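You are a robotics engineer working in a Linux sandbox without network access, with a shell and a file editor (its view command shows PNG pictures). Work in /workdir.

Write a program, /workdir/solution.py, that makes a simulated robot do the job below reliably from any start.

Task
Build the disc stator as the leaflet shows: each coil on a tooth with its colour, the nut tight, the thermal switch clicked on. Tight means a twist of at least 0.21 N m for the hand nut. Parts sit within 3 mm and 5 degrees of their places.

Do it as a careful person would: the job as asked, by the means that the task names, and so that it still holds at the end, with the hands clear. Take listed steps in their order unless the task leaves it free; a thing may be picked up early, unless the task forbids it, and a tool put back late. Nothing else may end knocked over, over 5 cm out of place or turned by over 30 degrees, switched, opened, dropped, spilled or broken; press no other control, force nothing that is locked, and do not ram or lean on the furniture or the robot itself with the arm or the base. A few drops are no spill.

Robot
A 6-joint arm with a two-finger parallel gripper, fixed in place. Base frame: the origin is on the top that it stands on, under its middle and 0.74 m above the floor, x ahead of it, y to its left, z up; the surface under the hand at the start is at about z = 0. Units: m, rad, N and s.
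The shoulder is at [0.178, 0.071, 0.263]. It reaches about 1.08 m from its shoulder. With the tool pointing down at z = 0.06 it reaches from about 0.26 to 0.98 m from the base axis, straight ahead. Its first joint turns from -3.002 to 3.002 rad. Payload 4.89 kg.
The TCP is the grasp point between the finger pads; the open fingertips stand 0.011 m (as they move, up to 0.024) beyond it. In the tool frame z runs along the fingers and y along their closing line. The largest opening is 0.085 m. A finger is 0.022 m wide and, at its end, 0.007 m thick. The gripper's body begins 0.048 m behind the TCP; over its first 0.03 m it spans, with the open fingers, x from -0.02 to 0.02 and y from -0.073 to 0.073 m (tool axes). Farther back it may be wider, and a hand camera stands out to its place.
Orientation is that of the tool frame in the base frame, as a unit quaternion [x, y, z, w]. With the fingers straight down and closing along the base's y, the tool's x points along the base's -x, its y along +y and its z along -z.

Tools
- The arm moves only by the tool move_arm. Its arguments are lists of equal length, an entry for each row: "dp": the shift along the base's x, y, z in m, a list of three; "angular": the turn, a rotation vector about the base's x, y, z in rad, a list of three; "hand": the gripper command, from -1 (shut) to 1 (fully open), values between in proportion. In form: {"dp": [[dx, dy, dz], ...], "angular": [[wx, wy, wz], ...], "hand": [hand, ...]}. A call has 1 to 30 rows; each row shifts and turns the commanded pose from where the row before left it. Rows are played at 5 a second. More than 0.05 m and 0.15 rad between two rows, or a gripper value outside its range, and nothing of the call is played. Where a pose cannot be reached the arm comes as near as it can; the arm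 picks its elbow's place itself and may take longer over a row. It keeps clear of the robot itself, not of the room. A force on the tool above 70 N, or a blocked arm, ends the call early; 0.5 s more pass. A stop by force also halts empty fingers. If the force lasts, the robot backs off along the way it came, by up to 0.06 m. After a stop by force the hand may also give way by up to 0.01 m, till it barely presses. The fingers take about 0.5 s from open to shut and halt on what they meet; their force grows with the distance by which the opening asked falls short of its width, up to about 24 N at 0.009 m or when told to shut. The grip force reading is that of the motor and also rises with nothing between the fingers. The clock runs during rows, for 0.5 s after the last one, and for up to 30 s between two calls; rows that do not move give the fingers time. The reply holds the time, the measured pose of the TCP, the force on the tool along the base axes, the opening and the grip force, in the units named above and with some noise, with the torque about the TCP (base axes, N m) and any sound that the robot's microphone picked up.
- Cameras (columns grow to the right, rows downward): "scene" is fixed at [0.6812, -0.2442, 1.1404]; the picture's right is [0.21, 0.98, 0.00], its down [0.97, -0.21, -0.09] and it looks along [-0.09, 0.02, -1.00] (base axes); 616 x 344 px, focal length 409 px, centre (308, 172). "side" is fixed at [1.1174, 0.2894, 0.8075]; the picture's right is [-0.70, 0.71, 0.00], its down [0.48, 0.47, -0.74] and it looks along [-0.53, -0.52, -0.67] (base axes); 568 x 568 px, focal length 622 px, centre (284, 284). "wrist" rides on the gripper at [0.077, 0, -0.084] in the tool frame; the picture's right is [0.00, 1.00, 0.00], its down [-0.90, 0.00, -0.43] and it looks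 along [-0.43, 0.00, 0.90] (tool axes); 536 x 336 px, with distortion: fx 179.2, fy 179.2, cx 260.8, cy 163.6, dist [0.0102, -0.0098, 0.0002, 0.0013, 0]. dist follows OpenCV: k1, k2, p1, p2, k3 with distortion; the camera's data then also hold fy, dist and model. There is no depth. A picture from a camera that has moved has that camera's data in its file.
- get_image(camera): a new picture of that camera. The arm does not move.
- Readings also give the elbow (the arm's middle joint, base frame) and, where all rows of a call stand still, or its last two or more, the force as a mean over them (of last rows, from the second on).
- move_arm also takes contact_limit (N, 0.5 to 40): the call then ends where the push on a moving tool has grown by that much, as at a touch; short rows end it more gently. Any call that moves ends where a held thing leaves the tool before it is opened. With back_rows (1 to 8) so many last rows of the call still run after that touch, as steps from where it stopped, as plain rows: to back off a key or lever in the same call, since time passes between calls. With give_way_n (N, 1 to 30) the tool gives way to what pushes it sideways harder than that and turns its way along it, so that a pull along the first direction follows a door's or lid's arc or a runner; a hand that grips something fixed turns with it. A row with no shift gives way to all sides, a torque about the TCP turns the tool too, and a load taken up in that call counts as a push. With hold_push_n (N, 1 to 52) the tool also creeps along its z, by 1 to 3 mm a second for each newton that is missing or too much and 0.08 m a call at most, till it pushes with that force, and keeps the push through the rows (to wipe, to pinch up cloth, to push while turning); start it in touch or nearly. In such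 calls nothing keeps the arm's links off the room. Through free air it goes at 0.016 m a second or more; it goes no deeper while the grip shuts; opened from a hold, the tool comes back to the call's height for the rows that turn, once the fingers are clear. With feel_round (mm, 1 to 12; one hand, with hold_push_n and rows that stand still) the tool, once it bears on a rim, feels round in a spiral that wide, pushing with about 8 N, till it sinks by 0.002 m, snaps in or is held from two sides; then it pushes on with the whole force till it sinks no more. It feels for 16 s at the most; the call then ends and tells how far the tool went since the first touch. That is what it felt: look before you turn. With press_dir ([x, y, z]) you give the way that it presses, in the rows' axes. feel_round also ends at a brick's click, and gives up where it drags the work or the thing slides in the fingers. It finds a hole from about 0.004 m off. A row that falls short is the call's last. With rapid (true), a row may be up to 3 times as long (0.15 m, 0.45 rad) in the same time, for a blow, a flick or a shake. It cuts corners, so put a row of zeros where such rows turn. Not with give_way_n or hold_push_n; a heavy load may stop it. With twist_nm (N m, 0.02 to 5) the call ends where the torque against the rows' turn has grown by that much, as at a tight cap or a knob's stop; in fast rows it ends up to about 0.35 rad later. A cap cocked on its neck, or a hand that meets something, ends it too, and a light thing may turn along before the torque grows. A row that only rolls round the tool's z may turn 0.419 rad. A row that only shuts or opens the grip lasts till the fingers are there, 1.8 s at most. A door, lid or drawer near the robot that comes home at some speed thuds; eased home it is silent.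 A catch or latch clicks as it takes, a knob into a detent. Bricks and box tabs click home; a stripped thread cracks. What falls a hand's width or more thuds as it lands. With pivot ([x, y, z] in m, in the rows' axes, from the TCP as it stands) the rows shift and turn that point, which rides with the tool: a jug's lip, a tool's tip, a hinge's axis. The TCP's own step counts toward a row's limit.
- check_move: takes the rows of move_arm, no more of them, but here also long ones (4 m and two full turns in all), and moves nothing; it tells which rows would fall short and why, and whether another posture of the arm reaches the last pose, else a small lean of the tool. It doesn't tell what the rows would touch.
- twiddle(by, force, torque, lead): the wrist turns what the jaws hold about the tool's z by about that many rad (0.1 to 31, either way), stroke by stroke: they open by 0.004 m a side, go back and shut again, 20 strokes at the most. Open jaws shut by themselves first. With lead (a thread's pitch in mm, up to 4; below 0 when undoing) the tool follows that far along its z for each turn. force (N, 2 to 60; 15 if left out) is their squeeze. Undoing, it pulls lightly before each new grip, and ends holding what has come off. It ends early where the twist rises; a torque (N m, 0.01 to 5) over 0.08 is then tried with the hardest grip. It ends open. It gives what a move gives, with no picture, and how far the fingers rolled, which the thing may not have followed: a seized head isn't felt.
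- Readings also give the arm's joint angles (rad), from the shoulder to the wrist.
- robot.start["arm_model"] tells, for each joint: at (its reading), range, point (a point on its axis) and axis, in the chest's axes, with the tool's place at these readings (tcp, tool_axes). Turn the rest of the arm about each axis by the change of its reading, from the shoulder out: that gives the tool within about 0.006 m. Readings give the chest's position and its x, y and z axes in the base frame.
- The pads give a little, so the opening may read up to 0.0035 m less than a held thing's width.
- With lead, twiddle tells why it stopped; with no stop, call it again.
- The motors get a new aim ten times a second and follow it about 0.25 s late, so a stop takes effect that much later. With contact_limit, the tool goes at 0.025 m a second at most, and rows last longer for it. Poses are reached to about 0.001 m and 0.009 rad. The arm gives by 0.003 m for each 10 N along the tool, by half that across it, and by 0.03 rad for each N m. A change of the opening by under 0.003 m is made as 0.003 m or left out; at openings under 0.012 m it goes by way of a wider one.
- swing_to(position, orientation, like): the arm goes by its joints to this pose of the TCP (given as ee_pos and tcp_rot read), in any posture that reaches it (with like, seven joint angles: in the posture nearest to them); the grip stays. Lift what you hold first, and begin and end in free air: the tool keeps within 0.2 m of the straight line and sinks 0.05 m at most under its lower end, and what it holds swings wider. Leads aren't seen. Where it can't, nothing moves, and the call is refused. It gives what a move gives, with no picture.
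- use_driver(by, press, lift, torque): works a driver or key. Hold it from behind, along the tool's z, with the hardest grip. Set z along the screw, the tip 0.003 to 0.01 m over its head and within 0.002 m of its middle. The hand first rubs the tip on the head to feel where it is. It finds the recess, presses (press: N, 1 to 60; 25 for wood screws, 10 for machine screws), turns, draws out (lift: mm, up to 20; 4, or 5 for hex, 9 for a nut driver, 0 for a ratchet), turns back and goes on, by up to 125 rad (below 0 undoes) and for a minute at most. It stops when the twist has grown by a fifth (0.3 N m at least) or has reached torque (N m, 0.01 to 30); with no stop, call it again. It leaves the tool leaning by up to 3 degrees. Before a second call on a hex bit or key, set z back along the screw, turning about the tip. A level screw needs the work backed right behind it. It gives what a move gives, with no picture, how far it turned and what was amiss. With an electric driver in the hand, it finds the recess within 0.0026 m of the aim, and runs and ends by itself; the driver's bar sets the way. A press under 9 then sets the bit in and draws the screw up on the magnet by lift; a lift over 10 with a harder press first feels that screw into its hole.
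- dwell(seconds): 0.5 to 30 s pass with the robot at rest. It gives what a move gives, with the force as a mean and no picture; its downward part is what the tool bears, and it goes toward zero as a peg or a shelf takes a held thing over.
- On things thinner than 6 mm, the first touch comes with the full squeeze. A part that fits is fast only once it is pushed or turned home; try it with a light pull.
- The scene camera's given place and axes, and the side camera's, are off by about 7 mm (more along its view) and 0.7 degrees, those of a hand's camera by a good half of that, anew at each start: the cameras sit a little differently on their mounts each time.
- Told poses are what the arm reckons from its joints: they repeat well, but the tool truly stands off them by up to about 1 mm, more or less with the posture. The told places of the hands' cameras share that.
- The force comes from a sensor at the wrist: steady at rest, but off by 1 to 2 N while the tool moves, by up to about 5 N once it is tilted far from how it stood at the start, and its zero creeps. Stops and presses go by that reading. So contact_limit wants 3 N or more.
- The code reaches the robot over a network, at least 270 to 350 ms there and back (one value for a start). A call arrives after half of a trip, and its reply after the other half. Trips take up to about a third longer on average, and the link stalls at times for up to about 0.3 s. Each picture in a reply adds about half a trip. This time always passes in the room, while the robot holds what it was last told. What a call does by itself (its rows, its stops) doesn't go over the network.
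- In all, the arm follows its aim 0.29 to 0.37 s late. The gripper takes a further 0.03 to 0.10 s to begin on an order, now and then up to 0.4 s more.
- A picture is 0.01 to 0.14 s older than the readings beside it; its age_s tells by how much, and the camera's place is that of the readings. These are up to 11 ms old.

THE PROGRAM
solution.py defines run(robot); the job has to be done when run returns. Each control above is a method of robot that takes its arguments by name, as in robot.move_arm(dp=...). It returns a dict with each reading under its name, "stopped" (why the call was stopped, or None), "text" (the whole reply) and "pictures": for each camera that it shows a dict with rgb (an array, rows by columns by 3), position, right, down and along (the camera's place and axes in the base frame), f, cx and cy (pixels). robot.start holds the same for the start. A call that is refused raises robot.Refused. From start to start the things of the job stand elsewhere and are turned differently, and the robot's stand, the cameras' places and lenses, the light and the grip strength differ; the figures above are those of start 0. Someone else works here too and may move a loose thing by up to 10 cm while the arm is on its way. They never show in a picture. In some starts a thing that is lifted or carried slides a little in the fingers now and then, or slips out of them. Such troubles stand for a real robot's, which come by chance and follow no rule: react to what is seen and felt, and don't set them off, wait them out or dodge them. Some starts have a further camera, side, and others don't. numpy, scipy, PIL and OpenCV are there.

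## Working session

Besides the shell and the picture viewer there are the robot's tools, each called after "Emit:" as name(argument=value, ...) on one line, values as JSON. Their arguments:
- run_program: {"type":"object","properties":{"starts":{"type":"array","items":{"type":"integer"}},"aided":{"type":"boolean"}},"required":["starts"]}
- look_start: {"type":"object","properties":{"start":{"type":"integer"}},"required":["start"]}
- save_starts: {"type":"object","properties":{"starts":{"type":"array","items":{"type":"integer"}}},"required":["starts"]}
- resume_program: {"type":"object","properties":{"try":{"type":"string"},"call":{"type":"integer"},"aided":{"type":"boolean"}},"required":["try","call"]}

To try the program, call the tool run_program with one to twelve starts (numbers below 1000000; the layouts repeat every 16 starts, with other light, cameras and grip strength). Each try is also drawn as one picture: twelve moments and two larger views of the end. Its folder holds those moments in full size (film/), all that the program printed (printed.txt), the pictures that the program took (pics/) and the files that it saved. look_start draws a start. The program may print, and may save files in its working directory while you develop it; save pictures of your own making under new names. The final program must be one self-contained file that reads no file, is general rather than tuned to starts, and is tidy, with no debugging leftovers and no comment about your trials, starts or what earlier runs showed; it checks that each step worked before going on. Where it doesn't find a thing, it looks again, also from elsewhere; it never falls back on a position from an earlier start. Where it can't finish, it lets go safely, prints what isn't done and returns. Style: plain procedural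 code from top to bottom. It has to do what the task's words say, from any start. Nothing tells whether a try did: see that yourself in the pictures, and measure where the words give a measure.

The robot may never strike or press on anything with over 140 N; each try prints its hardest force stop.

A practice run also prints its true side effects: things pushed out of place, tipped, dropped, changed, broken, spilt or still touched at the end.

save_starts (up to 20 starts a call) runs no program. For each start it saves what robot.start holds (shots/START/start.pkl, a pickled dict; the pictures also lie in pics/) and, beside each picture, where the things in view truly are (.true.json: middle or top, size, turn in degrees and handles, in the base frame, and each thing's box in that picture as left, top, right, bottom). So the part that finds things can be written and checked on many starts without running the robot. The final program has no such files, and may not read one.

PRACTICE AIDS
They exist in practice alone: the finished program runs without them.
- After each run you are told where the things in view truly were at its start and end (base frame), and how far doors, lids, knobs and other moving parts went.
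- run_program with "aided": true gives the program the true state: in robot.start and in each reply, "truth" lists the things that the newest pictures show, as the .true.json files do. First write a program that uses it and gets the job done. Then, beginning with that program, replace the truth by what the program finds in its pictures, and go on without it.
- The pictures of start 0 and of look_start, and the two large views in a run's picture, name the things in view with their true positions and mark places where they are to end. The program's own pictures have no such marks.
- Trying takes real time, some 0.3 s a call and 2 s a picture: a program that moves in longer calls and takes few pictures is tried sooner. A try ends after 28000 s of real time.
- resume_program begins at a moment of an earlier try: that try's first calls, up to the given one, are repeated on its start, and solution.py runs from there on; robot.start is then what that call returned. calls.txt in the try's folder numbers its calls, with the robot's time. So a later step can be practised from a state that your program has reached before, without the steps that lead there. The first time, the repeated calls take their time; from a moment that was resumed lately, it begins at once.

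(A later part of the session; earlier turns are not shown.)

```bash
cd /workdir; python3 -c "
import json, numpy as np, pickle
for i in range(16):
    s=pickle.load(open(f'shots/{i}/start.pkl','rb'))
    m=s['arm_model']
    T={}
    for c in ['scene','side','wrist']:
        for t in json.load(open(f'shots/{i}/pics/000_{c}.true.json'))['things']:
            T.setdefault((t['name'],tuple(t['centre'])),t)
    b=np.array(s['chest position'])+np.array(s['chest axes']).T@np.array(m['point'][0])
    r=sorted((round(float(np.hypot(*(np.array(t['centre'][:2])-b[:2]))),3),t['name']) for t in T.values() if t['name']!='leaflet')
    print(i, s['chest position'], m['point'][0], s['joint angles'], s['tcp_rot'], r[:2], r[-3:])
"; cat shots/3/pics/000_scene.true.json | head -c 400; ls -la runs/002_start1 runs/002_start1/pics
```

```text
0 [0.0001, -0.0001, 0.263] [0.06, 0.0, 0.0] [-1.031, -0.161, 0.0, 1.913, 1.754, 1.571, -1.031] [0.0, 1.0, 0.0, 0.0] [(0.267, 'hand nut'), (0.282, 'blue coil')] [(0.788, 'yellow coil'), (0.821, 'red coil'), (0.916, 'blue coil')]
1 [0.0, 0.0, 0.2632] [0.06, 0.0, 0.0] [-0.981, 0.058, 0.0, 1.911, 1.967, 1.571, -0.981] [0.0, 1.0, 0.0, 0.0] [(0.273, 'hand nut'), (0.309, 'blue coil')] [(0.807, 'thermal switch'), (0.853, 'blue coil'), (0.922, 'red coil')]
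2 [-0.0001, 0.0001, 0.2632] [0.06, 0.0, 0.0] [-0.38, -0.152, 0.0, 2.056, 1.904, 1.571, -0.382] [-0.001, 1.0, 0.0, 0.0] [(0.246, 'blue coil'), (0.283, 'red coil')] [(0.876, 'centre bush'), (0.879, 'red coil'), (0.999, 'yellow coil')]
3 [-0.0, -0.0001, 0.263] [0.06, 0.0, 0.0] [-0.522, -0.016, 0.0, 2.053, 2.037, 1.571, -0.522] [0.0, 1.0, 0.0, 0.0] [(0.318, 'blue coil'), (0.368, 'yellow coil')] [(0.838, 'yellow coil'), (0.962, 'red coil'), (0.974, 'centre bush')]
4 [0.0003, 0.0001, 0.263] [0.06, 0.0, 0.0] [-1.253, -0.098, 0.0, 1.855, 1.759, 1.571, -1.255] [0.0, 1.0, 0.0, 0.0] [(0.44, 'blue coil'), (0.44, 'yellow coil')] [(0.895, 'red coil'), (0.952, 'yellow coil'), (1.022, 'yellow coil')]
5 [-0.0001, 0.0001, 0.263] [0.06, 0.0, 0.0] [-1.0, -0.089, 0.0, 1.901, 1.813, 1.571, -1.0] [0.0, 1.0, 0.0, 0.0] [(0.18, 'yellow coil'), (0.296, 'blue coil')] [(0.673, 'red coil'), (0.737, 'blue coil'), (0.891, 'thermal switch')]
6 [0.0, -0.0001, 0.2632] [0.06, 0.0, 0.0] [-1.302, 0.101, 0.0, 1.752, 1.854, 1.571, -1.302] [-0.001, 1.0, 0.0, 0.0] [(0.171, 'hand nut'), (0.254, 'blue coil')] [(0.794, 'red coil'), (0.818, 'centre bush'), (0.922, 'yellow coil')]
7 [0.0, -0.0001, 0.2632] [0.06, 0.0, 0.0] [-1.431, -0.031, 0.0, 1.789, 1.758, 1.571, -1.429] [0.001, 1.0, -0.001, 0.0] [(0.263, 'hand nut'), (0.29, 'red coil')] [(0.734, 'yellow coil'), (0.846, 'red coil'), (0.916, 'red coil')]
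8 [-0.0, 0.0001, 0.263] [0.06, 0.0, 0.0] [-1.351, 0.234, 0.0, 1.538, 1.772, 1.571, -1.351] [0.0, 1.0, 0.0, 0.0] [(0.229, 'yellow coil'), (0.348, 'connection board')] [(0.833, 'red coil'), (0.924, 'yellow coil'), (0.931, 'centre bush')]
9 [0.0001, 0.0001, 0.263] [0.06, 0.0, 0.0] [-0.487, -0.274, 0.0, 2.032, 1.758, 1.573, -0.489] [-0.001, 1.0, -0.001, 0.0] [(0.29, 'red coil'), (0.361, 'yellow coil')] [(0.741, 'yellow coil'), (0.773, 'thermal switch'), (0.898, 'blue coil')]
10 [0.0, 0.0001, 0.2631] [0.06, 0.0, 0.0] [-0.99, 0.066, 0.0, 1.796, 1.861, 1.571, -0.99] [0.0, 1.0, 0.001, -0.001] [(0.294, 'hand nut'), (0.359, 'blue coil')] [(0.872, 'red coil'), (0.9, 'yellow coil'), (0.971, 'blue coil')]
11 [0.0001, 0.0001, 0.263] [0.06, 0.0, 0.0] [-0.538, -0.033, 0.0, 1.84, 1.806, 1.571, -0.539] [-0.001, 1.0, 0.0, 0.0] [(0.248, 'blue coil'), (0.281, 'connection board')] [(0.714, 'centre bush'), (0.789, 'thermal switch'), (0.942, 'red coil')]
12 [-0.0, -0.0001, 0.263] [0.06, 0.0, 0.0] [-0.375, -0.082, 0.0, 1.892, 1.812, 1.571, -0.377] [-0.001, 1.0, 0.0, 0.0] [(0.364, 'blue coil'), (0.371, 'yellow coil')] [(0.789, 'thermal switch'), (0.903, 'blue coil'), (0.925, 'yellow coil')]
13 [-0.0, -0.0001, 0.2631] [0.06, 0.0, 0.0] [-1.562, 0.243, 0.0, 1.56, 1.803, 1.571, -1.562] [0.0, 1.0, 0.0, 0.0] [(0.314, 'red coil'), (0.375, 'blue coil')] [(0.843, 'centre bush'), (0.906, 'red coil'), (0.911, 'blue coil')]
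14 [0.0, 0.0, 0.2631] [0.06, 0.0, 0.0] [-1.026, 0.237, 0.0, 1.515, 1.752, 1.571, -1.028] [-0.001, 1.0, 0.0, 0.001] [(0.321, 'red coil'), (0.399, 'blue coil')] [(0.883, 'red coil'), (0.965, 'blue coil'), (1.006, 'yellow coil')]
15 [0.0001, 0.0002, 0.2631] [0.06, 0.0, 0.0] [-1.321, 0.314, 0.0, 1.634, 1.948, 1.571, -1.321] [0.0, 1.0, 0.0, 0.0] [(0.29, 'blue coil'), (0.322, 'red coil')] [(0.802, 'red coil'), (0.808, 'blue coil'), (0.921, 'red coil')]
{"time_s": 0.0, "things": [{"name": "red coil", "centre": [0.629, -0.41, 0.012], "size": [0.044, 0.051, 0.024], "yaw": 104.0, "tilt": 0, "foot_top_z": [0.0, 0.024], "box": [305, 112, 320, 129]}, {"name": "yellow coil", "centre": [0.842, -0.3, 0.012], "size": [0.044, 0.051, 0.024], "yaw": 98.0, "tilt": 0, "foot_top_z": [0.0, 0.024], "box": [241, 151, 258, 168]}, {"name": "blue coil", "centre": [0.7runs/002_start1:
total 12
drwxr-xr-x 3 agent agent 4096 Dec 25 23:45 .
drwxr-xr-x 3 agent agent 4096 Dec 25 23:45 ..
drwxr-xr-x 2 agent agent 4096 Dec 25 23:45 pics

runs/002_start1/pics:
total 1048
drwxr-xr-x 2 agent agent   4096 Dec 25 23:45 .
drwxr-xr-x 3 agent agent   4096 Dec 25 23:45 ..
-rw-r--r-- 1 agent agent    198 Jan  1  1970 000_scene.json
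-rw-r--r-- 1 agent agent 302573 Jan  1  1970 000_scene.png
-rw-r--r-- 1 agent agent    197 Jan  1  1970 000_side.json
-rw-r--r-- 1 agent agent 452498 Jan  1  1970 000_side.png
-rw-r--r-- 1 agent agent    270 Jan  1  1970 000_wrist.json
-rw-r--r-- 1 agent agent 293892 Jan  1  1970 000_wrist.png
```

View /workdir/runs/002_start1/pics/000_side.png

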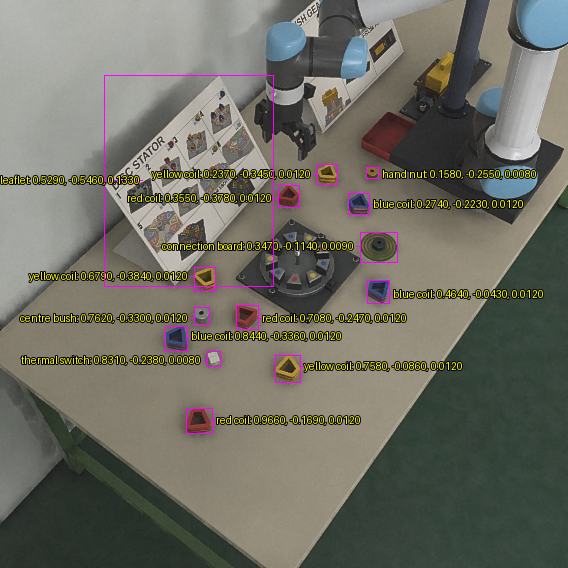

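```bash
cd /workdir; mkdir -p dev; cat > dev/xlib.py <<'EOF'
import pickle
import numpy as np
from scipy.spatial.transform import Rotation as Rot
S = {'n': 0, 'log': []}
def tool(yaw, lean=(0,0,0)):
    """yaw: direction of the tool's x axis"""
    x = np.array([np.cos(yaw), np.sin(yaw), 0]); z = np.array([0,0,-1.])
    return Rot.from_rotvec(lean).as_matrix() @ np.column_stack([x, np.cross(z, x), z])
def init(robot):
    S['robot']=robot; S['r']=robot.start
    S['p']=np.array(robot.start['ee_pos']); S['R']=Rot.from_quat(robot.start['tcp_rot']).as_matrix(); S['h']=1.0
def go(p=None, R=None, h=None, step=0.045, extra=0, **kw):
    p = S['p'] if p is None else np.array(p,float); R = S['R'] if R is None else R; h = S['h'] if h is None else h
    w = Rot.from_matrix(R @ S['R'].T).as_rotvec(); d = p-S['p']
    n = int(max(1, np.ceil(np.linalg.norm(d)/step), np.ceil(np.linalg.norm(w)/0.14)))
    rows=[(d/n,w/n)]*n+[(d*0,w*0)]*extra
    while rows:
        c,rows=rows[:30],rows[30:]
        r = S['robot'].move_arm(dp=[a.tolist() for a,b in c], angular=[b.tolist() for a,b in c], hand=[h]*len(c), **kw)
    S['p'],S['R'],S['h'],S['r']=p,R,h,r
    if r['stopped']:
        print('STOP', r['stopped']); S['p']=np.array(r['ee_pos']); S['R']=Rot.from_quat(r['tcp_rot']).as_matrix()
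    return r
def snap(tag, cam='wrist'):
    r = S['robot'].get_image(camera=cam)
    pickle.dump((r,S['r']), open(f'{tag}.pkl','wb'))
    return r
EOF
cat dev/xlib.py > solution.py; cat >> solution.py <<'EOF'
def run(robot):
    init(robot)
    print(robot.start.get('truth'))
    r=go([0.48,-0.30,0.25], tool(np.pi/2), extra=2)
    print(r['text'], r.keys(), list(r['pictures']))
    r=snap('a0'); print(r['text'], r.keys())
    go([0.48,-0.38,0.22], tool(np.pi/2,(-0.6,0,0)), extra=2); snap('l0')
    for i,(x,y,z) in enumerate([(0.60,-0.48,0.21),(0.48,-0.48,0.21),(0.37,-0.48,0.21),(0.37,-0.44,0.14),(0.48,-0.44,0.14),(0.60,-0.44,0.14)]):
        r=go([x,y,z], extra=2); snap('l%d'%(i+1)); print(r['ee_pos'], r['force'])
    go([0.48,-0.30,0.25], tool(np.pi/2))
    for k in range(4):
        yaw=np.pi/2+k*np.pi/2
        R=tool(yaw)
        go(np.array([0.485,-0.215,0.12])-0.02*R[:,0], R, extra=2); snap('b%d'%k)
        r=go(np.array([0.485,-0.215,0.085])-0.06*R[:,0], R, extra=2); snap('c%d'%k)
        print(r['joint angles'])
        go(np.array([0.485,-0.215,0.12]))
    go(R=tool(1.2*np.pi))
    for nm,(x,y) in dict(sw=(0.756,-0.273),bush=(0.667,-0.296),coil=(0.628,-0.085),nut=(0.297,-0.123),board=(0.165,-0.376)).items():
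        go([S['p'][0],S['p'][1],0.12]); go([x,y,0.12], tool(np.pi))
        go([x+0.03,y,0.05], extra=2); snap(nm)
EOF
```

```text
(no output)
```

Emit:
run_program(starts=[0], aided=true)

```text
start 0: the program ran to its end; ended at 85 s after 58 calls; force stops 0; side effects: none; picture: runs/003_start0/film.png
truly, at the start (base frame, m): red coil middle [0.402, -0.39, 0.012], turned 166.0 degrees; yellow coil middle [0.771, -0.341, 0.012], turned -168.0 degrees; blue coil middle [0.888, -0.392, 0.012], turned -116.0 degrees; red coil middle [0.628, -0.085, 0.012], turned 12.0 degrees; yellow coil middle [0.753, -0.058, 0.012], turned 89.0 degrees; blue coil middle [0.252, -0.207, 0.012], turned -111.0 degrees; red coil middle [0.849, -0.226, 0.012], turned -36.0 degrees; yellow coil middle [0.515, -0.026, 0.012], turned 21.0 degrees; blue coil middle [0.296, -0.385, 0.012], turned -3.0 degrees; centre bush middle [0.667, -0.296, 0.012], turned 52.0 degrees; connection board middle [0.165, -0.376, 0.009], turned 15.0 degrees; hand nut middle [0.297, -0.123, 0.008], turned -142.0 degrees; thermal switch middle [0.756, -0.273, 0.008], turned -2.0 degrees; leaflet middle [0.484, -0.557, 0.133], turned -179.0 degrees
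truly, at the end (base frame, m): red coil middle [0.402, -0.39, 0.012], turned 166.0 degrees; yellow coil middle [0.771, -0.341, 0.012], turned -168.0 degrees; blue coil middle [0.888, -0.392, 0.012], turned -116.0 degrees; red coil middle [0.628, -0.085, 0.012], turned 12.0 degrees; yellow coil middle [0.753, -0.058, 0.012], turned 89.0 degrees; blue coil middle [0.252, -0.207, 0.012], turned -111.0 degrees; red coil middle [0.849, -0.226, 0.012], turned -36.0 degrees; yellow coil middle [0.515, -0.026, 0.012], turned 21.0 degrees; blue coil middle [0.296, -0.385, 0.012], turned -3.0 degrees; centre bush middle [0.667, -0.296, 0.012], turned 52.0 degrees; connection board middle [0.165, -0.376, 0.009], turned 15.0 degrees; hand nut middle [0.297, -0.123, 0.008], turned -142.0 degrees; thermal switch middle [0.756, -0.273, 0.008], turned -2.0 degrees; scrap tray middle [-0.025, -0.285, 0.015], turned -180.0 degrees; leaflet middle [0.484, -0.557, 0.133], turned -179.0 degrees; leaflet middle [-0.15, -0.539, 0.133], turned -180.0 degrees
 {'name': 'blue coil', 'centre': [0.252, -0.207, 0.012], 'size': [0.044, 0.051, 0.024], 'yaw': -111.0, 'tilt': 0, 'foot_top_z': [0.0, 0.024]}, {'name': 'red coil', 'centre': [0.849, -0.226, 0.012], 'size': [0.044, 0.051, 0.024], 'yaw': -36.0, 'tilt': 0, 'foot_top_z': [0.0, 0.024]}, {'name': 'yellow coil', 'centre': [0.515, -0.026, 0.012], 'size': [0.044, 0.051, 0.024], 'yaw': 21.0, 'tilt': 0, 'foot_top_z': [0.0, 0.024]}, {'name': 'blue coil', 'centre': [0.296, -0.385, 0.012], 'size': [0.044, 0.051, 0.024], 'yaw': -3.0, 'tilt': 0, 'foot_top_z': [0.0, 0.024]}, {'name': 'centre bush', 'centre': [0.667, -0.296, 0.012], 'size': [0.034, 0.034, 0.024], 'yaw': 52.0, 'tilt': 0, 'foot_top_z': [0.0, 0.024]}, {'name': 'connection board', 'centre':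 [0.165, -0.376, 0.009], 'size': [0.09, 0.09, 0.018], 'yaw': 15.0, 'tilt': 0, 'foot_top_z': [0.0, 0.018]}, {'name': 'hand nut', 'centre': [0.297, -0.123, 0.008], 'size': [0.032, 0.032, 0.016], 'yaw': -142.0, 'tilt': 0, 'foot_top_z': [0.0, 0.016]}, {'name': 'thermal switch', 'centre': [0.756, -0.273, 0.008], 'size': [0.021, 0.015, 0.026], 'yaw': -2.0, 'tilt': 90, 'foot_top_z': [0.0, 0.015]}, {'name': 'leaflet', 'centre': [0.484, -0.557, 0.133], 'size': [0.42, 0.193, 0.265], 'yaw': -179.0, 'tilt': 0, 'foot_top_z': [0.0, 0.265]}]
clock: 3.6
ee_pos: [0.4796, -0.2997, 0.2499]
tcp_rot: [0.707, 0.707, 0.001, 0.0]
force: [-0.5, 0.3, 0.4]
mean force: [-0.32, 0.04, 0.08]
moment: [-0.05, -0.06, 0.01]
opening: 0.0851
finger_force: 0.1
joint angles: [-0.883, 0.133, 0.0, 1.951, 2.084, 1.569, 0.688]
elbow: [0.101, -0.039, 0.684]
joints allow a turn about the tool's z of: [2.269, -3.665]
chest position: [0.0001, -0.0001, 0.263]
chest axes: [[1.0, 0.0, 0.0], [0.0, 1.0, 0.0], [0.0, 0.0, 1.0]] dict_keys(['stopped', 'text', 'clock', 'ee_pos', 'tcp_rot', 'force', 'mean force', 'moment', 'opening', 'finger_force', 'joint angles', 'elbow', "joints allow a turn about the tool's z of", 'chest position', 'chest axes', 'truth', 'pictures']) []
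taken dict_keys(['stopped', 'text', 'taken', 'truth', 'pictures'])
[0.5994, -0.4792, 0.2102] [0.7, -1.3, 3.1]
[0.4798, -0.4795, 0.2104] [0.3, -1.4, 2.9]
[0.37, -0.4794, 0.2095] [0.5, -0.9, 3.2]
[0.3695, -0.4389, 0.14] [0.4, -1.3, 3.1]
[0.4798, -0.4395, 0.1404] [-0.1, -0.9, 2.7]
[0.5996, -0.4392, 0.1394] [0.2, -1.3, 2.9]
[-0.84, 0.412, 0.0, 2.142, 2.557, 1.574, 0.735]
[-0.672, 0.452, 0.0, 2.072, 2.525, 1.569, -0.67]
[-0.649, 0.323, 0.0, 2.292, 2.616, 1.569, -2.218]
[-0.775, 0.274, 0.0, 2.262, 2.532, 1.581, -3.06]
```

```bash
cd /workdir; ls runs/003_start0 runs/003_start0/pics runs/003_start0/film | head -90 | tr '\n' ' '; head -c 1200 runs/003_start0/calls.txt; cat > dev/v.py <<'EOF'
import pickle, cv2, numpy as np, sys
def load(run, tag):
    r,m = pickle.load(open(f'/workdir/runs/{run}/{tag}.pkl','rb'))
    p = list(r['pictures'].values())[0]
    return p, m
def up(im, k, box=None, gain=1.0):
    im = im[:,:,::-1]
    if box: im = im[box[1]:box[3], box[0]:box[2]]
    im = cv2.resize(im,None,fx=k,fy=k,interpolation=cv2.INTER_CUBIC)
    return np.clip(im.astype(float)*gain,0,255).astype(np.uint8)
EOF
cd dev; python3 -c "
from v import *
R='003_start0'
cv2.imwrite('../tmp/a.png', np.vstack([np.hstack([up(load(R,'l%d'%i)[0]['rgb'],1.2,None,1.3) for i in r]) for r in [(0,1),(2,3),(4,5)]]))
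"
```

```text
runs/003_start0: a0.pkl b0.pkl b1.pkl b2.pkl b3.pkl board.pkl bush.pkl c0.pkl c1.pkl c2.pkl c3.pkl calls.txt coil.pkl film film.png l0.pkl l1.pkl l2.pkl l3.pkl l4.pkl l5.pkl l6.pkl nut.pkl pics printed.txt solution.py sw.pkl  runs/003_start0/film: 00_0s.png 01_6s.png 02_16s.png 03_23s.png 04_30s.png 05_41s.png 06_47s.png 07_60s.png 08_65s.png 09_71s.png 10_83s.png 11_85s.png  runs/003_start0/pics: 000_scene.json 000_scene.png 000_side.json 000_side.png 000_wrist.json 000_wrist.png 002_wrist.json 002_wrist.png 005_wrist.json 005_wrist.png 007_wrist.json 007_wrist.png 010_wrist.json 010_wrist.png 012_wrist.json 012_wrist.png 014_wrist.json 014_wrist.png 017_wrist.json 017_wrist.png 019_wrist.json 019_wrist.png 023_wrist.json 023_wrist.png 025_wrist.json 025_wrist.png 029_wrist.json 029_wrist.png 032_wrist.json 032_wrist.png 036_wrist.json 036_wrist.png 038_wrist.json 038_wrist.png 042_wrist.json 042_wrist.png 044_wrist.json 044_wrist.png 052_wrist.json 052_wrist.png 057_wrist.json 057_wrist.png 062_wrist.json 062_wrist.png 067_wrist.json 067_wrist.png 1 3.6 s move_arm
2 3.9 s get_image
3 6.4 s move_arm
4 6.8 s get_image
5 9.1 s move_arm
6 9.4 s get_image
7 11.5 s move_arm
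8 11.8 s get_image
9 13.9 s move_arm
10 14.3 s get_image
11 16.2 s move_arm
12 16.5 s get_image
13 18.6 s move_arm
14 18.9 s get_image
15 21.0 s move_arm
16 21.4 s get_image
17 23.4 s move_arm
18 25.6 s move_arm
19 25.9 s get_image
20 27.8 s move_arm
21 28.1 s get_image
22 29.6 s move_arm
23 33.4 s move_arm
24 33.7 s get_image
25 35.6 s move_arm
26 35.9 s get_image
27 37.4 s move_arm
28 41.1 s move_arm
29 41.5 s get_image
30 43.4 s move_arm
31 43.7 s get_image
32 45.2 s move_arm
33 47.3 s move_arm
34 47.6 s get_image
35 48.9 s move_arm
36 49.3 s get_image
37 50.8 s move_arm
38 55.3 s move_arm
39 56.4 s move_arm
40 58.7 s move_arm
41 60.4 s move_arm
42 60.8 s get_image
43 62.3 s move_arm
44 63.8 s move_arm
45 65.5 s move_arm
46 65.8 s get_image
47 67.3 s move_arm
48 69.2 s move_arm
49 71.0 s move_arm
50 71.3 s get_image
51 72.8 s move_arm
52 76.3 s move_arm
53 78.9 s move_arm
54 79.2 s get_image
55 80.7 s move_arm
56 83.0 s move_arm
57 84.7 s move_arm
58 85.1 s get_image
```

View /workdir/tmp/a.png

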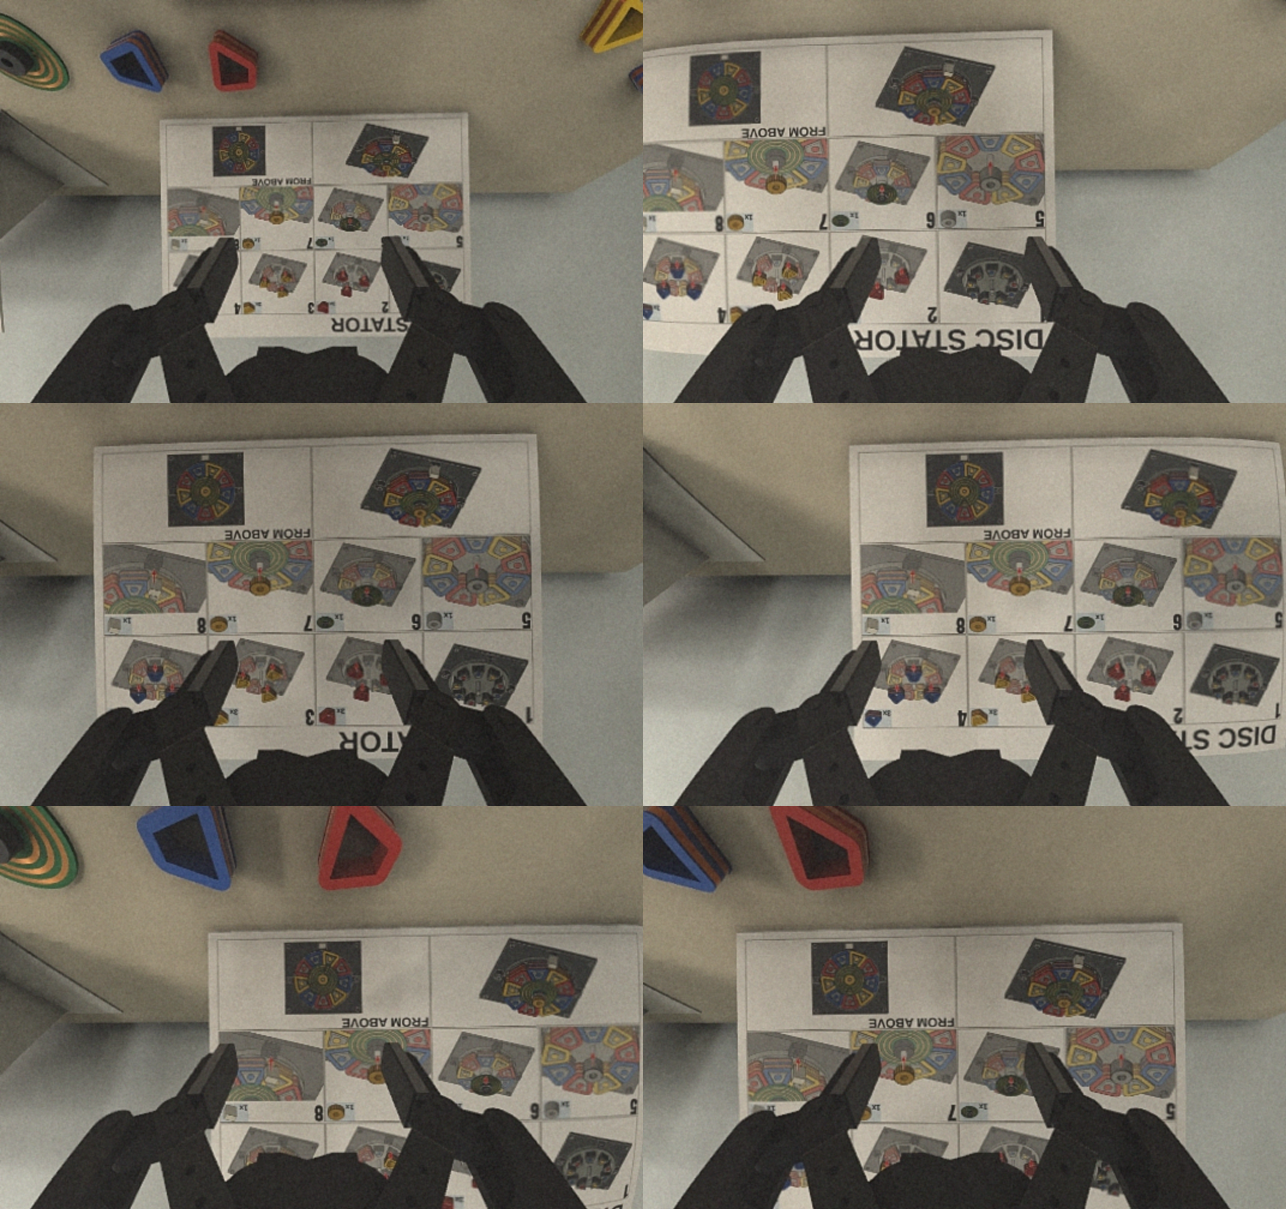

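```bash
cd /workdir/dev; python3 -c "
from v import *
R='003_start0'
cv2.imwrite('../tmp/a.png', up(load(R,'l2')[0]['rgb'],3.6,(80,30,450,290),1.5)[::-1,::-1])
cv2.imwrite('../tmp/b.png', np.vstack([np.hstack([up(load(R,'c%d'%i)[0]['rgb'],1.9,(90,0,440,290),1.6) for i in r]) for r in [(0,1),(2,3)]]))
cv2.imwrite('../tmp/c.png', np.vstack([np.hstack([up(load(R,i)[0]['rgb'],2.6,(180,50,350,210),1.3) for i in r]) for r in [('sw','bush','coil'),('nut','board','b0')]]))
"
```

```text
(no output)
```

View /workdir/tmp/a.png

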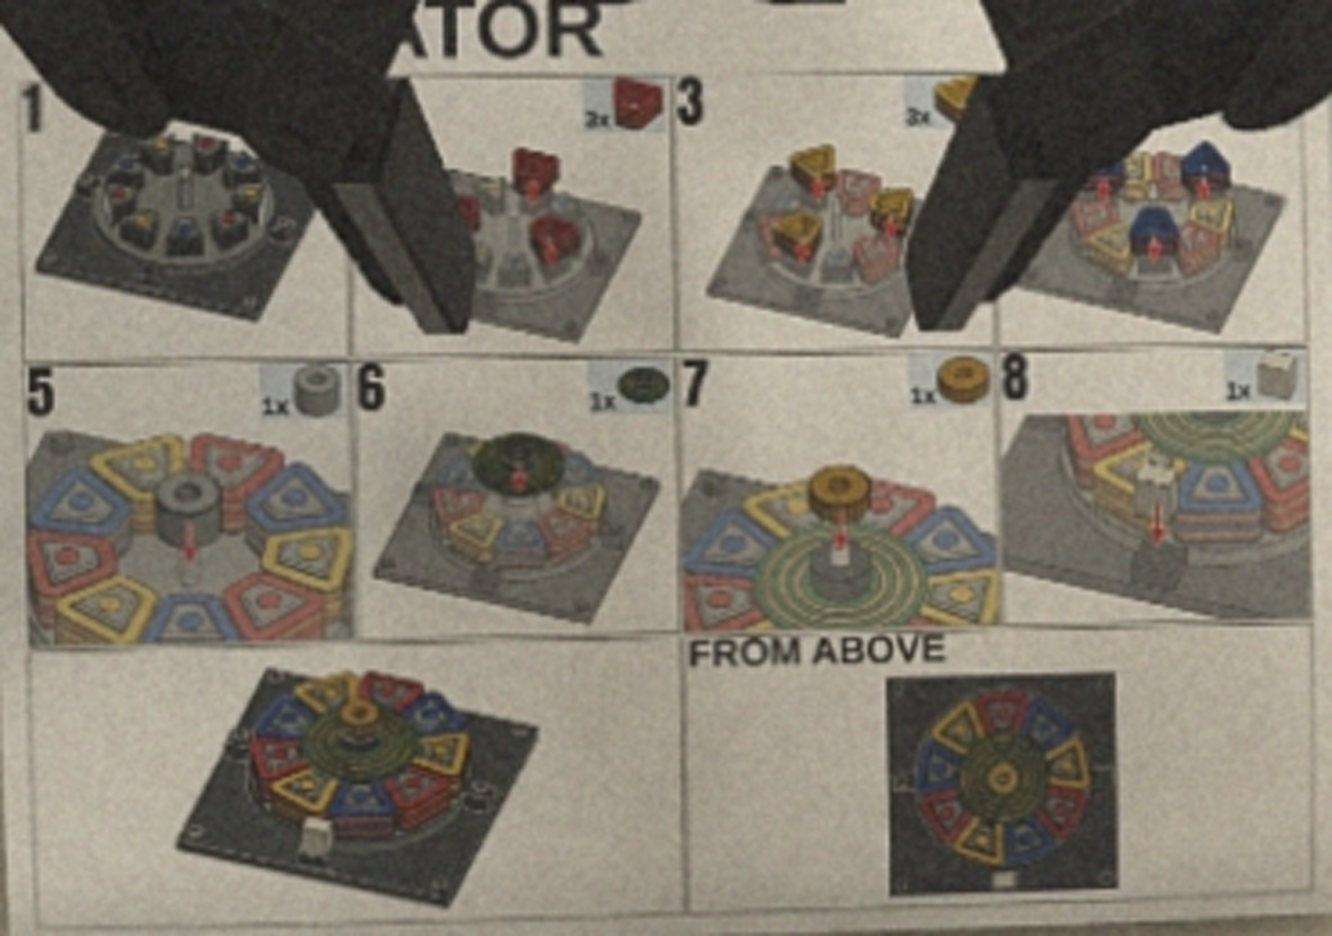

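View /workdir/tmp/b.png

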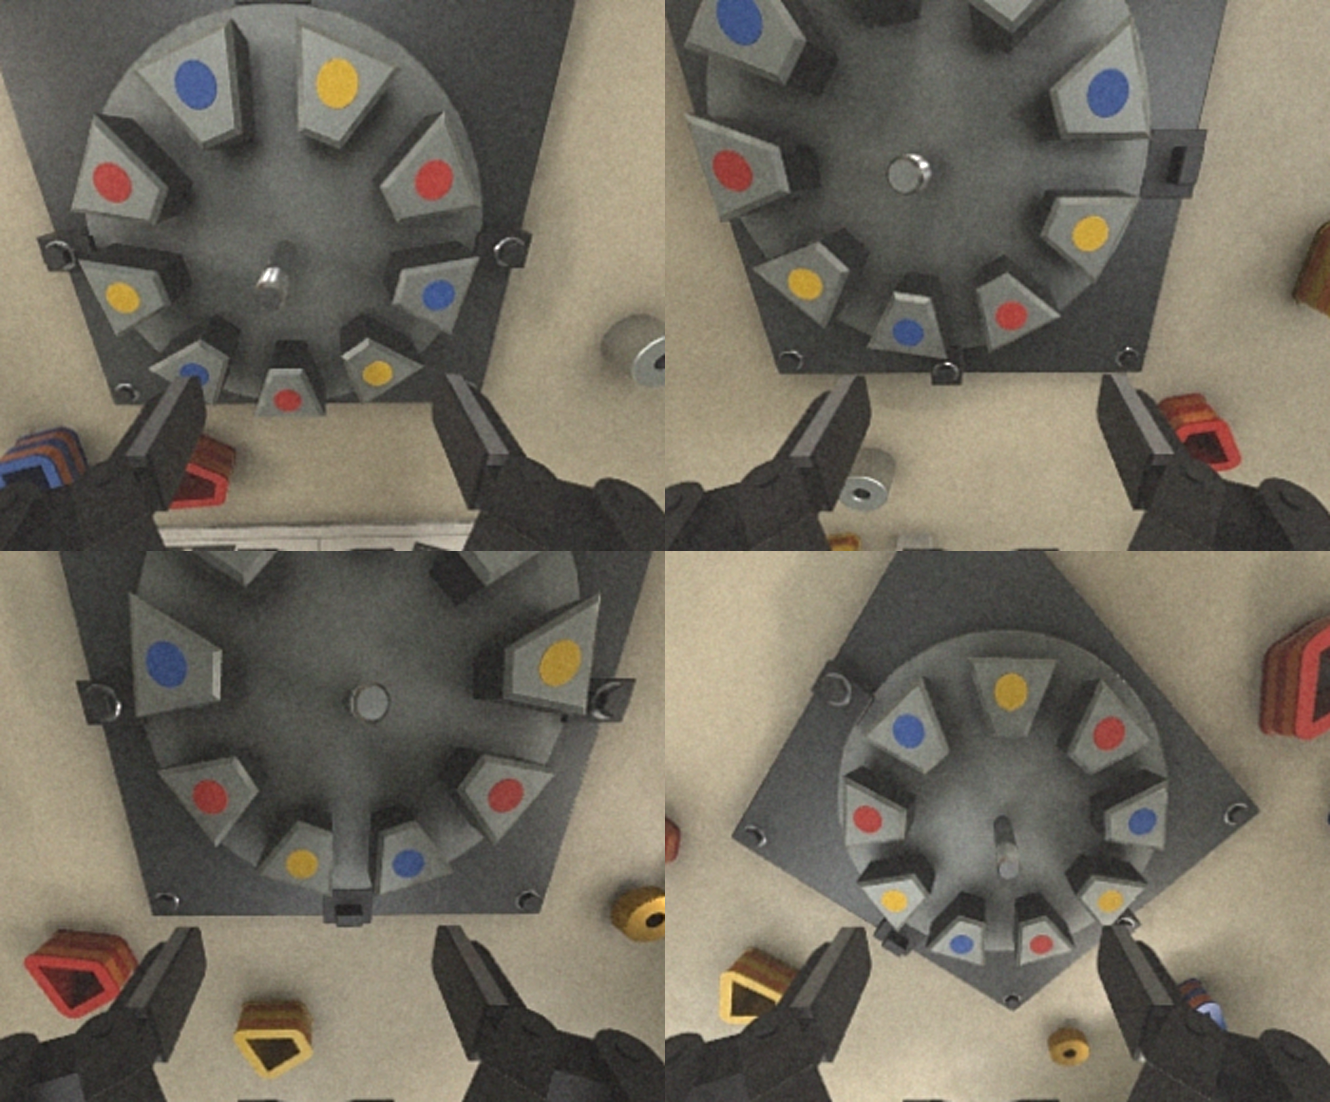

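View /workdir/tmp/c.png

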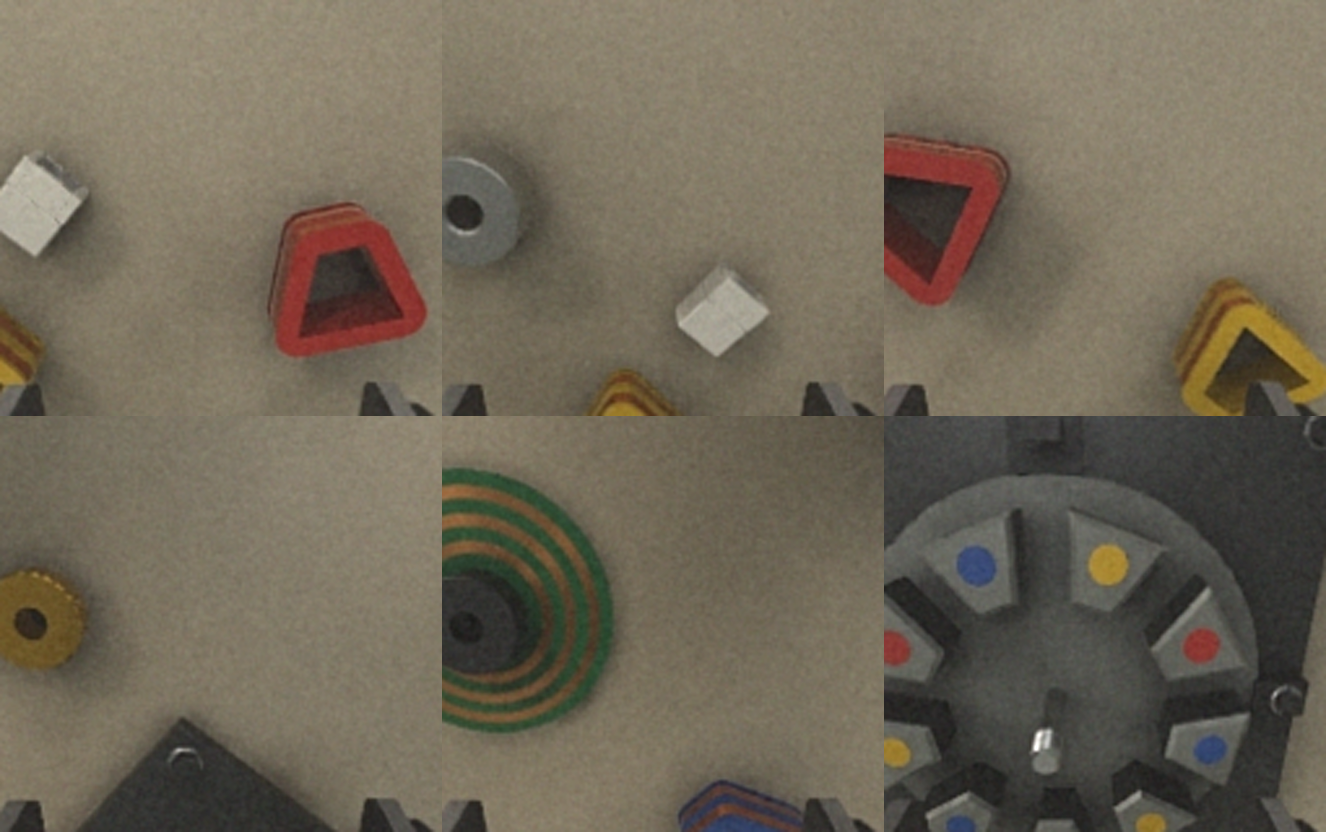

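```bash
cd /workdir/dev; cat > kin.py <<'EOF'
import numpy as np
from scipy.spatial.transform import Rotation as Rot
def rot(v): return Rot.from_rotvec(v).as_matrix()
def fk_model(s,q):
    m=s['arm_model']; R=np.eye(3); t=np.zeros(3); pts=[]; ax=[]
    for a,p,u,qq in zip(m['at'],m['point'],m['axis'],q):
        p=np.array(p);u=np.array(u)
        pts.append(R@p+t); ax.append(R@u)
        if np.linalg.norm(u)==0: continue
        Ri=rot(u/np.linalg.norm(u)*(qq-a))
        t=t+R@(p-Ri@p); R=R@Ri
    return R@np.array(m['tcp'])+t, R@np.array(m['tool_axes']).T, np.array(pts), np.array(ax)
if __name__=='__main__':
    import pickle
    np.set_printoptions(precision=4,suppress=True)
    for i in (0,4,13):
        s=pickle.load(open(f'../shots/{i}/start.pkl','rb'))
        p,R,pts,ax=fk_model(s,[0,0,0,np.pi/2,np.pi/2,np.pi/2,0])
        print(p,R.ravel()); print(np.hstack([pts,ax])); print(s['arm_model']['range'])
    from v import *
    s=pickle.load(open(f'../shots/0/start.pkl','rb'))
    for t in 'a0 l1 l4 b0 c1 c2 b3 c3 sw nut board'.split():
        pic,m=load('003_start0',t)
        p,R,pts,ax=fk_model(s,m['joint angles'])
        Rm=Rot.from_quat(m['tcp_rot']).as_matrix()
        C=np.column_stack([pic['right'],pic['down'],pic['along']])
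        print(t,p+[0,0,.263]-m['ee_pos'],Rot.from_matrix(R@Rm.T).as_rotvec(), Rm.T@(pic['position']-m['ee_pos']), Rot.from_matrix(Rm.T@C).as_rotvec(), m['joint angles'][-1], m['stopped'])
    print(load('003_start0','b3')[1]['text']); print(pic['position'],pic['right'])
EOF
python3 kin.py
```

```text
[0.552 0.134 0.183] [-1.     -0.      0.0001 -0.      1.      0.     -0.0001  0.     -1.    ]
[[ 0.06    0.      0.      0.      0.      1.    ]
 [ 0.06    0.138   0.      0.0001  1.      0.    ]
 [ 0.06    0.138   0.      0.      0.      0.    ]
 [ 0.06    0.007   0.425   0.0001  1.      0.    ]
 [ 0.4519  0.007   0.4251 -0.0001 -1.     -0.    ]
 [ 0.452   0.134   0.4251 -1.      0.0001 -0.    ]
 [ 0.552   0.134   0.3251  0.0001  0.     -1.    ]]
[[-2.96706, 2.96706], [-1.65806, 1.95477], [0.0, 0.0], [0.03491, 2.86234], [-1.15192, 4.76475], [-2.96706, 2.96706], [-3.05433, 3.05433]]
[0.552 0.134 0.183] [-1.     -0.0001  0.     -0.0001  1.      0.     -0.      0.     -1.    ]
[[ 0.06    0.      0.      0.      0.      1.    ]
 [ 0.06    0.138   0.     -0.      1.      0.    ]
 [ 0.06    0.138   0.      0.      0.      0.    ]
 [ 0.06    0.007   0.425  -0.      1.      0.    ]
 [ 0.4521  0.007   0.425   0.     -1.     -0.    ]
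 [ 0.452   0.1341  0.425  -1.     -0.      0.    ]
 [ 0.552   0.134   0.3251  0.      0.     -1.    ]]
[[-2.96706, 2.96706], [-1.65806, 1.95477], [0.0, 0.0], [0.03491, 2.86234], [-1.15192, 4.76475], [-2.96706, 2.96706], [-3.05433, 3.05433]]
[0.5521 0.134  0.183 ] [-1.     -0.      0.0001 -0.      1.     -0.     -0.0001 -0.     -1.    ]
[[ 0.06    0.      0.      0.      0.      1.    ]
 [ 0.06    0.138   0.      0.      1.      0.    ]
 [ 0.06    0.138   0.      0.      0.      0.    ]
 [ 0.06    0.007   0.4251  0.      1.      0.    ]
 [ 0.452   0.007   0.425  -0.     -1.      0.    ]
 [ 0.452   0.134   0.425  -1.      0.     -0.0001]
 [ 0.552   0.134   0.325   0.0001 -0.     -1.    ]]
[[-2.96706, 2.96706], [-1.65806, 1.95477], [0.0, 0.0], [0.03491, 2.86234], [-1.15192, 4.76475], [-2.96706, 2.96706], [-3.05433, 3.05433]]
a0 [ 0.0003  0.0004 -0.0001] [-0.0003 -0.     -0.0002] [ 0.077   0.0003 -0.0842] [-0.3479 -0.3484  1.5434] 0.688 None
l1 [-0.0001 -0.0002 -0.0003] [ 0.0021 -0.0002  0.0005] [ 0.0768  0.0001 -0.0844] [-0.3471 -0.3469  1.5444] 0.7 None
l4 [0.0006 0.0004 0.0002] [0.0004 0.0002 0.0006] [ 0.0769  0.     -0.0846] [-0.3468 -0.3493  1.5439] 0.41 None
b0 [-0.0003  0.0006 -0.0007] [ 0.0027  0.0015 -0.0004] [ 0.0767  0.0002 -0.0847] [-0.347  -0.3475  1.5459] 0.792 None
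c1 [-0.0006  0.0004 -0.0006] [0.0028 0.002  0.    ] [ 0.077  -0.     -0.0846] [-0.3498 -0.3477  1.5433] -0.67 None
c2 [ 0.0003  0.0002 -0.0001] [ 0.0022 -0.0005 -0.0004] [ 0.0769  0.0002 -0.0842] [-0.3508 -0.3518  1.5434] -2.218 None
b3 [ 0.0001  0.0002 -0.0004] [-0.0005 -0.0005  0.0002] [ 0.0766 -0.0002 -0.0846] [-0.3479 -0.3489  1.5447] -3.061 None
c3 [-0.0002  0.0006 -0.0006] [ 0.0003  0.0012 -0.0008] [ 0.0766 -0.     -0.0846] [-0.3486 -0.3488  1.545 ] -3.06 None
sw [-0.0002  0.0005 -0.0009] [-0.0002  0.0029  0.0014] [ 0.0769  0.0003 -0.0845] [-0.3481 -0.3492  1.5433] 0.351 None
nut [ 0.0001 -0.0005 -0.0001] [0.     0.0015 0.0004] [ 0.0767  0.0002 -0.0844] [-0.3486 -0.3476  1.544 ] 0.059 None
board [-0.0001  0.      0.    ] [ 0.0005  0.0004 -0.0014] [ 0.0769  0.0003 -0.0845] [-0.348  -0.3484  1.5441] -0.609 None
clock: 47.3
ee_pos: [0.4763, -0.2142, 0.1197]
tcp_rot: [0.912, -0.411, 0.0, -0.001]
force: [-0.2, 0.9, 0.4]
moment: [-0.12, -0.02, -0.01]
opening: 0.0851
finger_force: 0.1
joint angles: [-0.766, 0.264, 0.0, 2.227, 2.491, 1.569, -3.061]
elbow: [0.1448, -0.072, 0.673]
out of reach, approached as far as the arm can: row 6 (row 6: joint 6 at its end (1 is at the shoulder); short by 0.001 m and 0.052 rad)
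joints allow a turn about the tool's z of: [6.109, 0.0]
chest position: [0.0001, -0.0001, 0.263]
chest axes: [[1.0, 0.0, 0.0], [0.0, 1.0, 0.0], [0.0, 0.0, 1.0]]
[ 0.1841 -0.314   0.1573] [0.7572 0.6531 0.0062]
```

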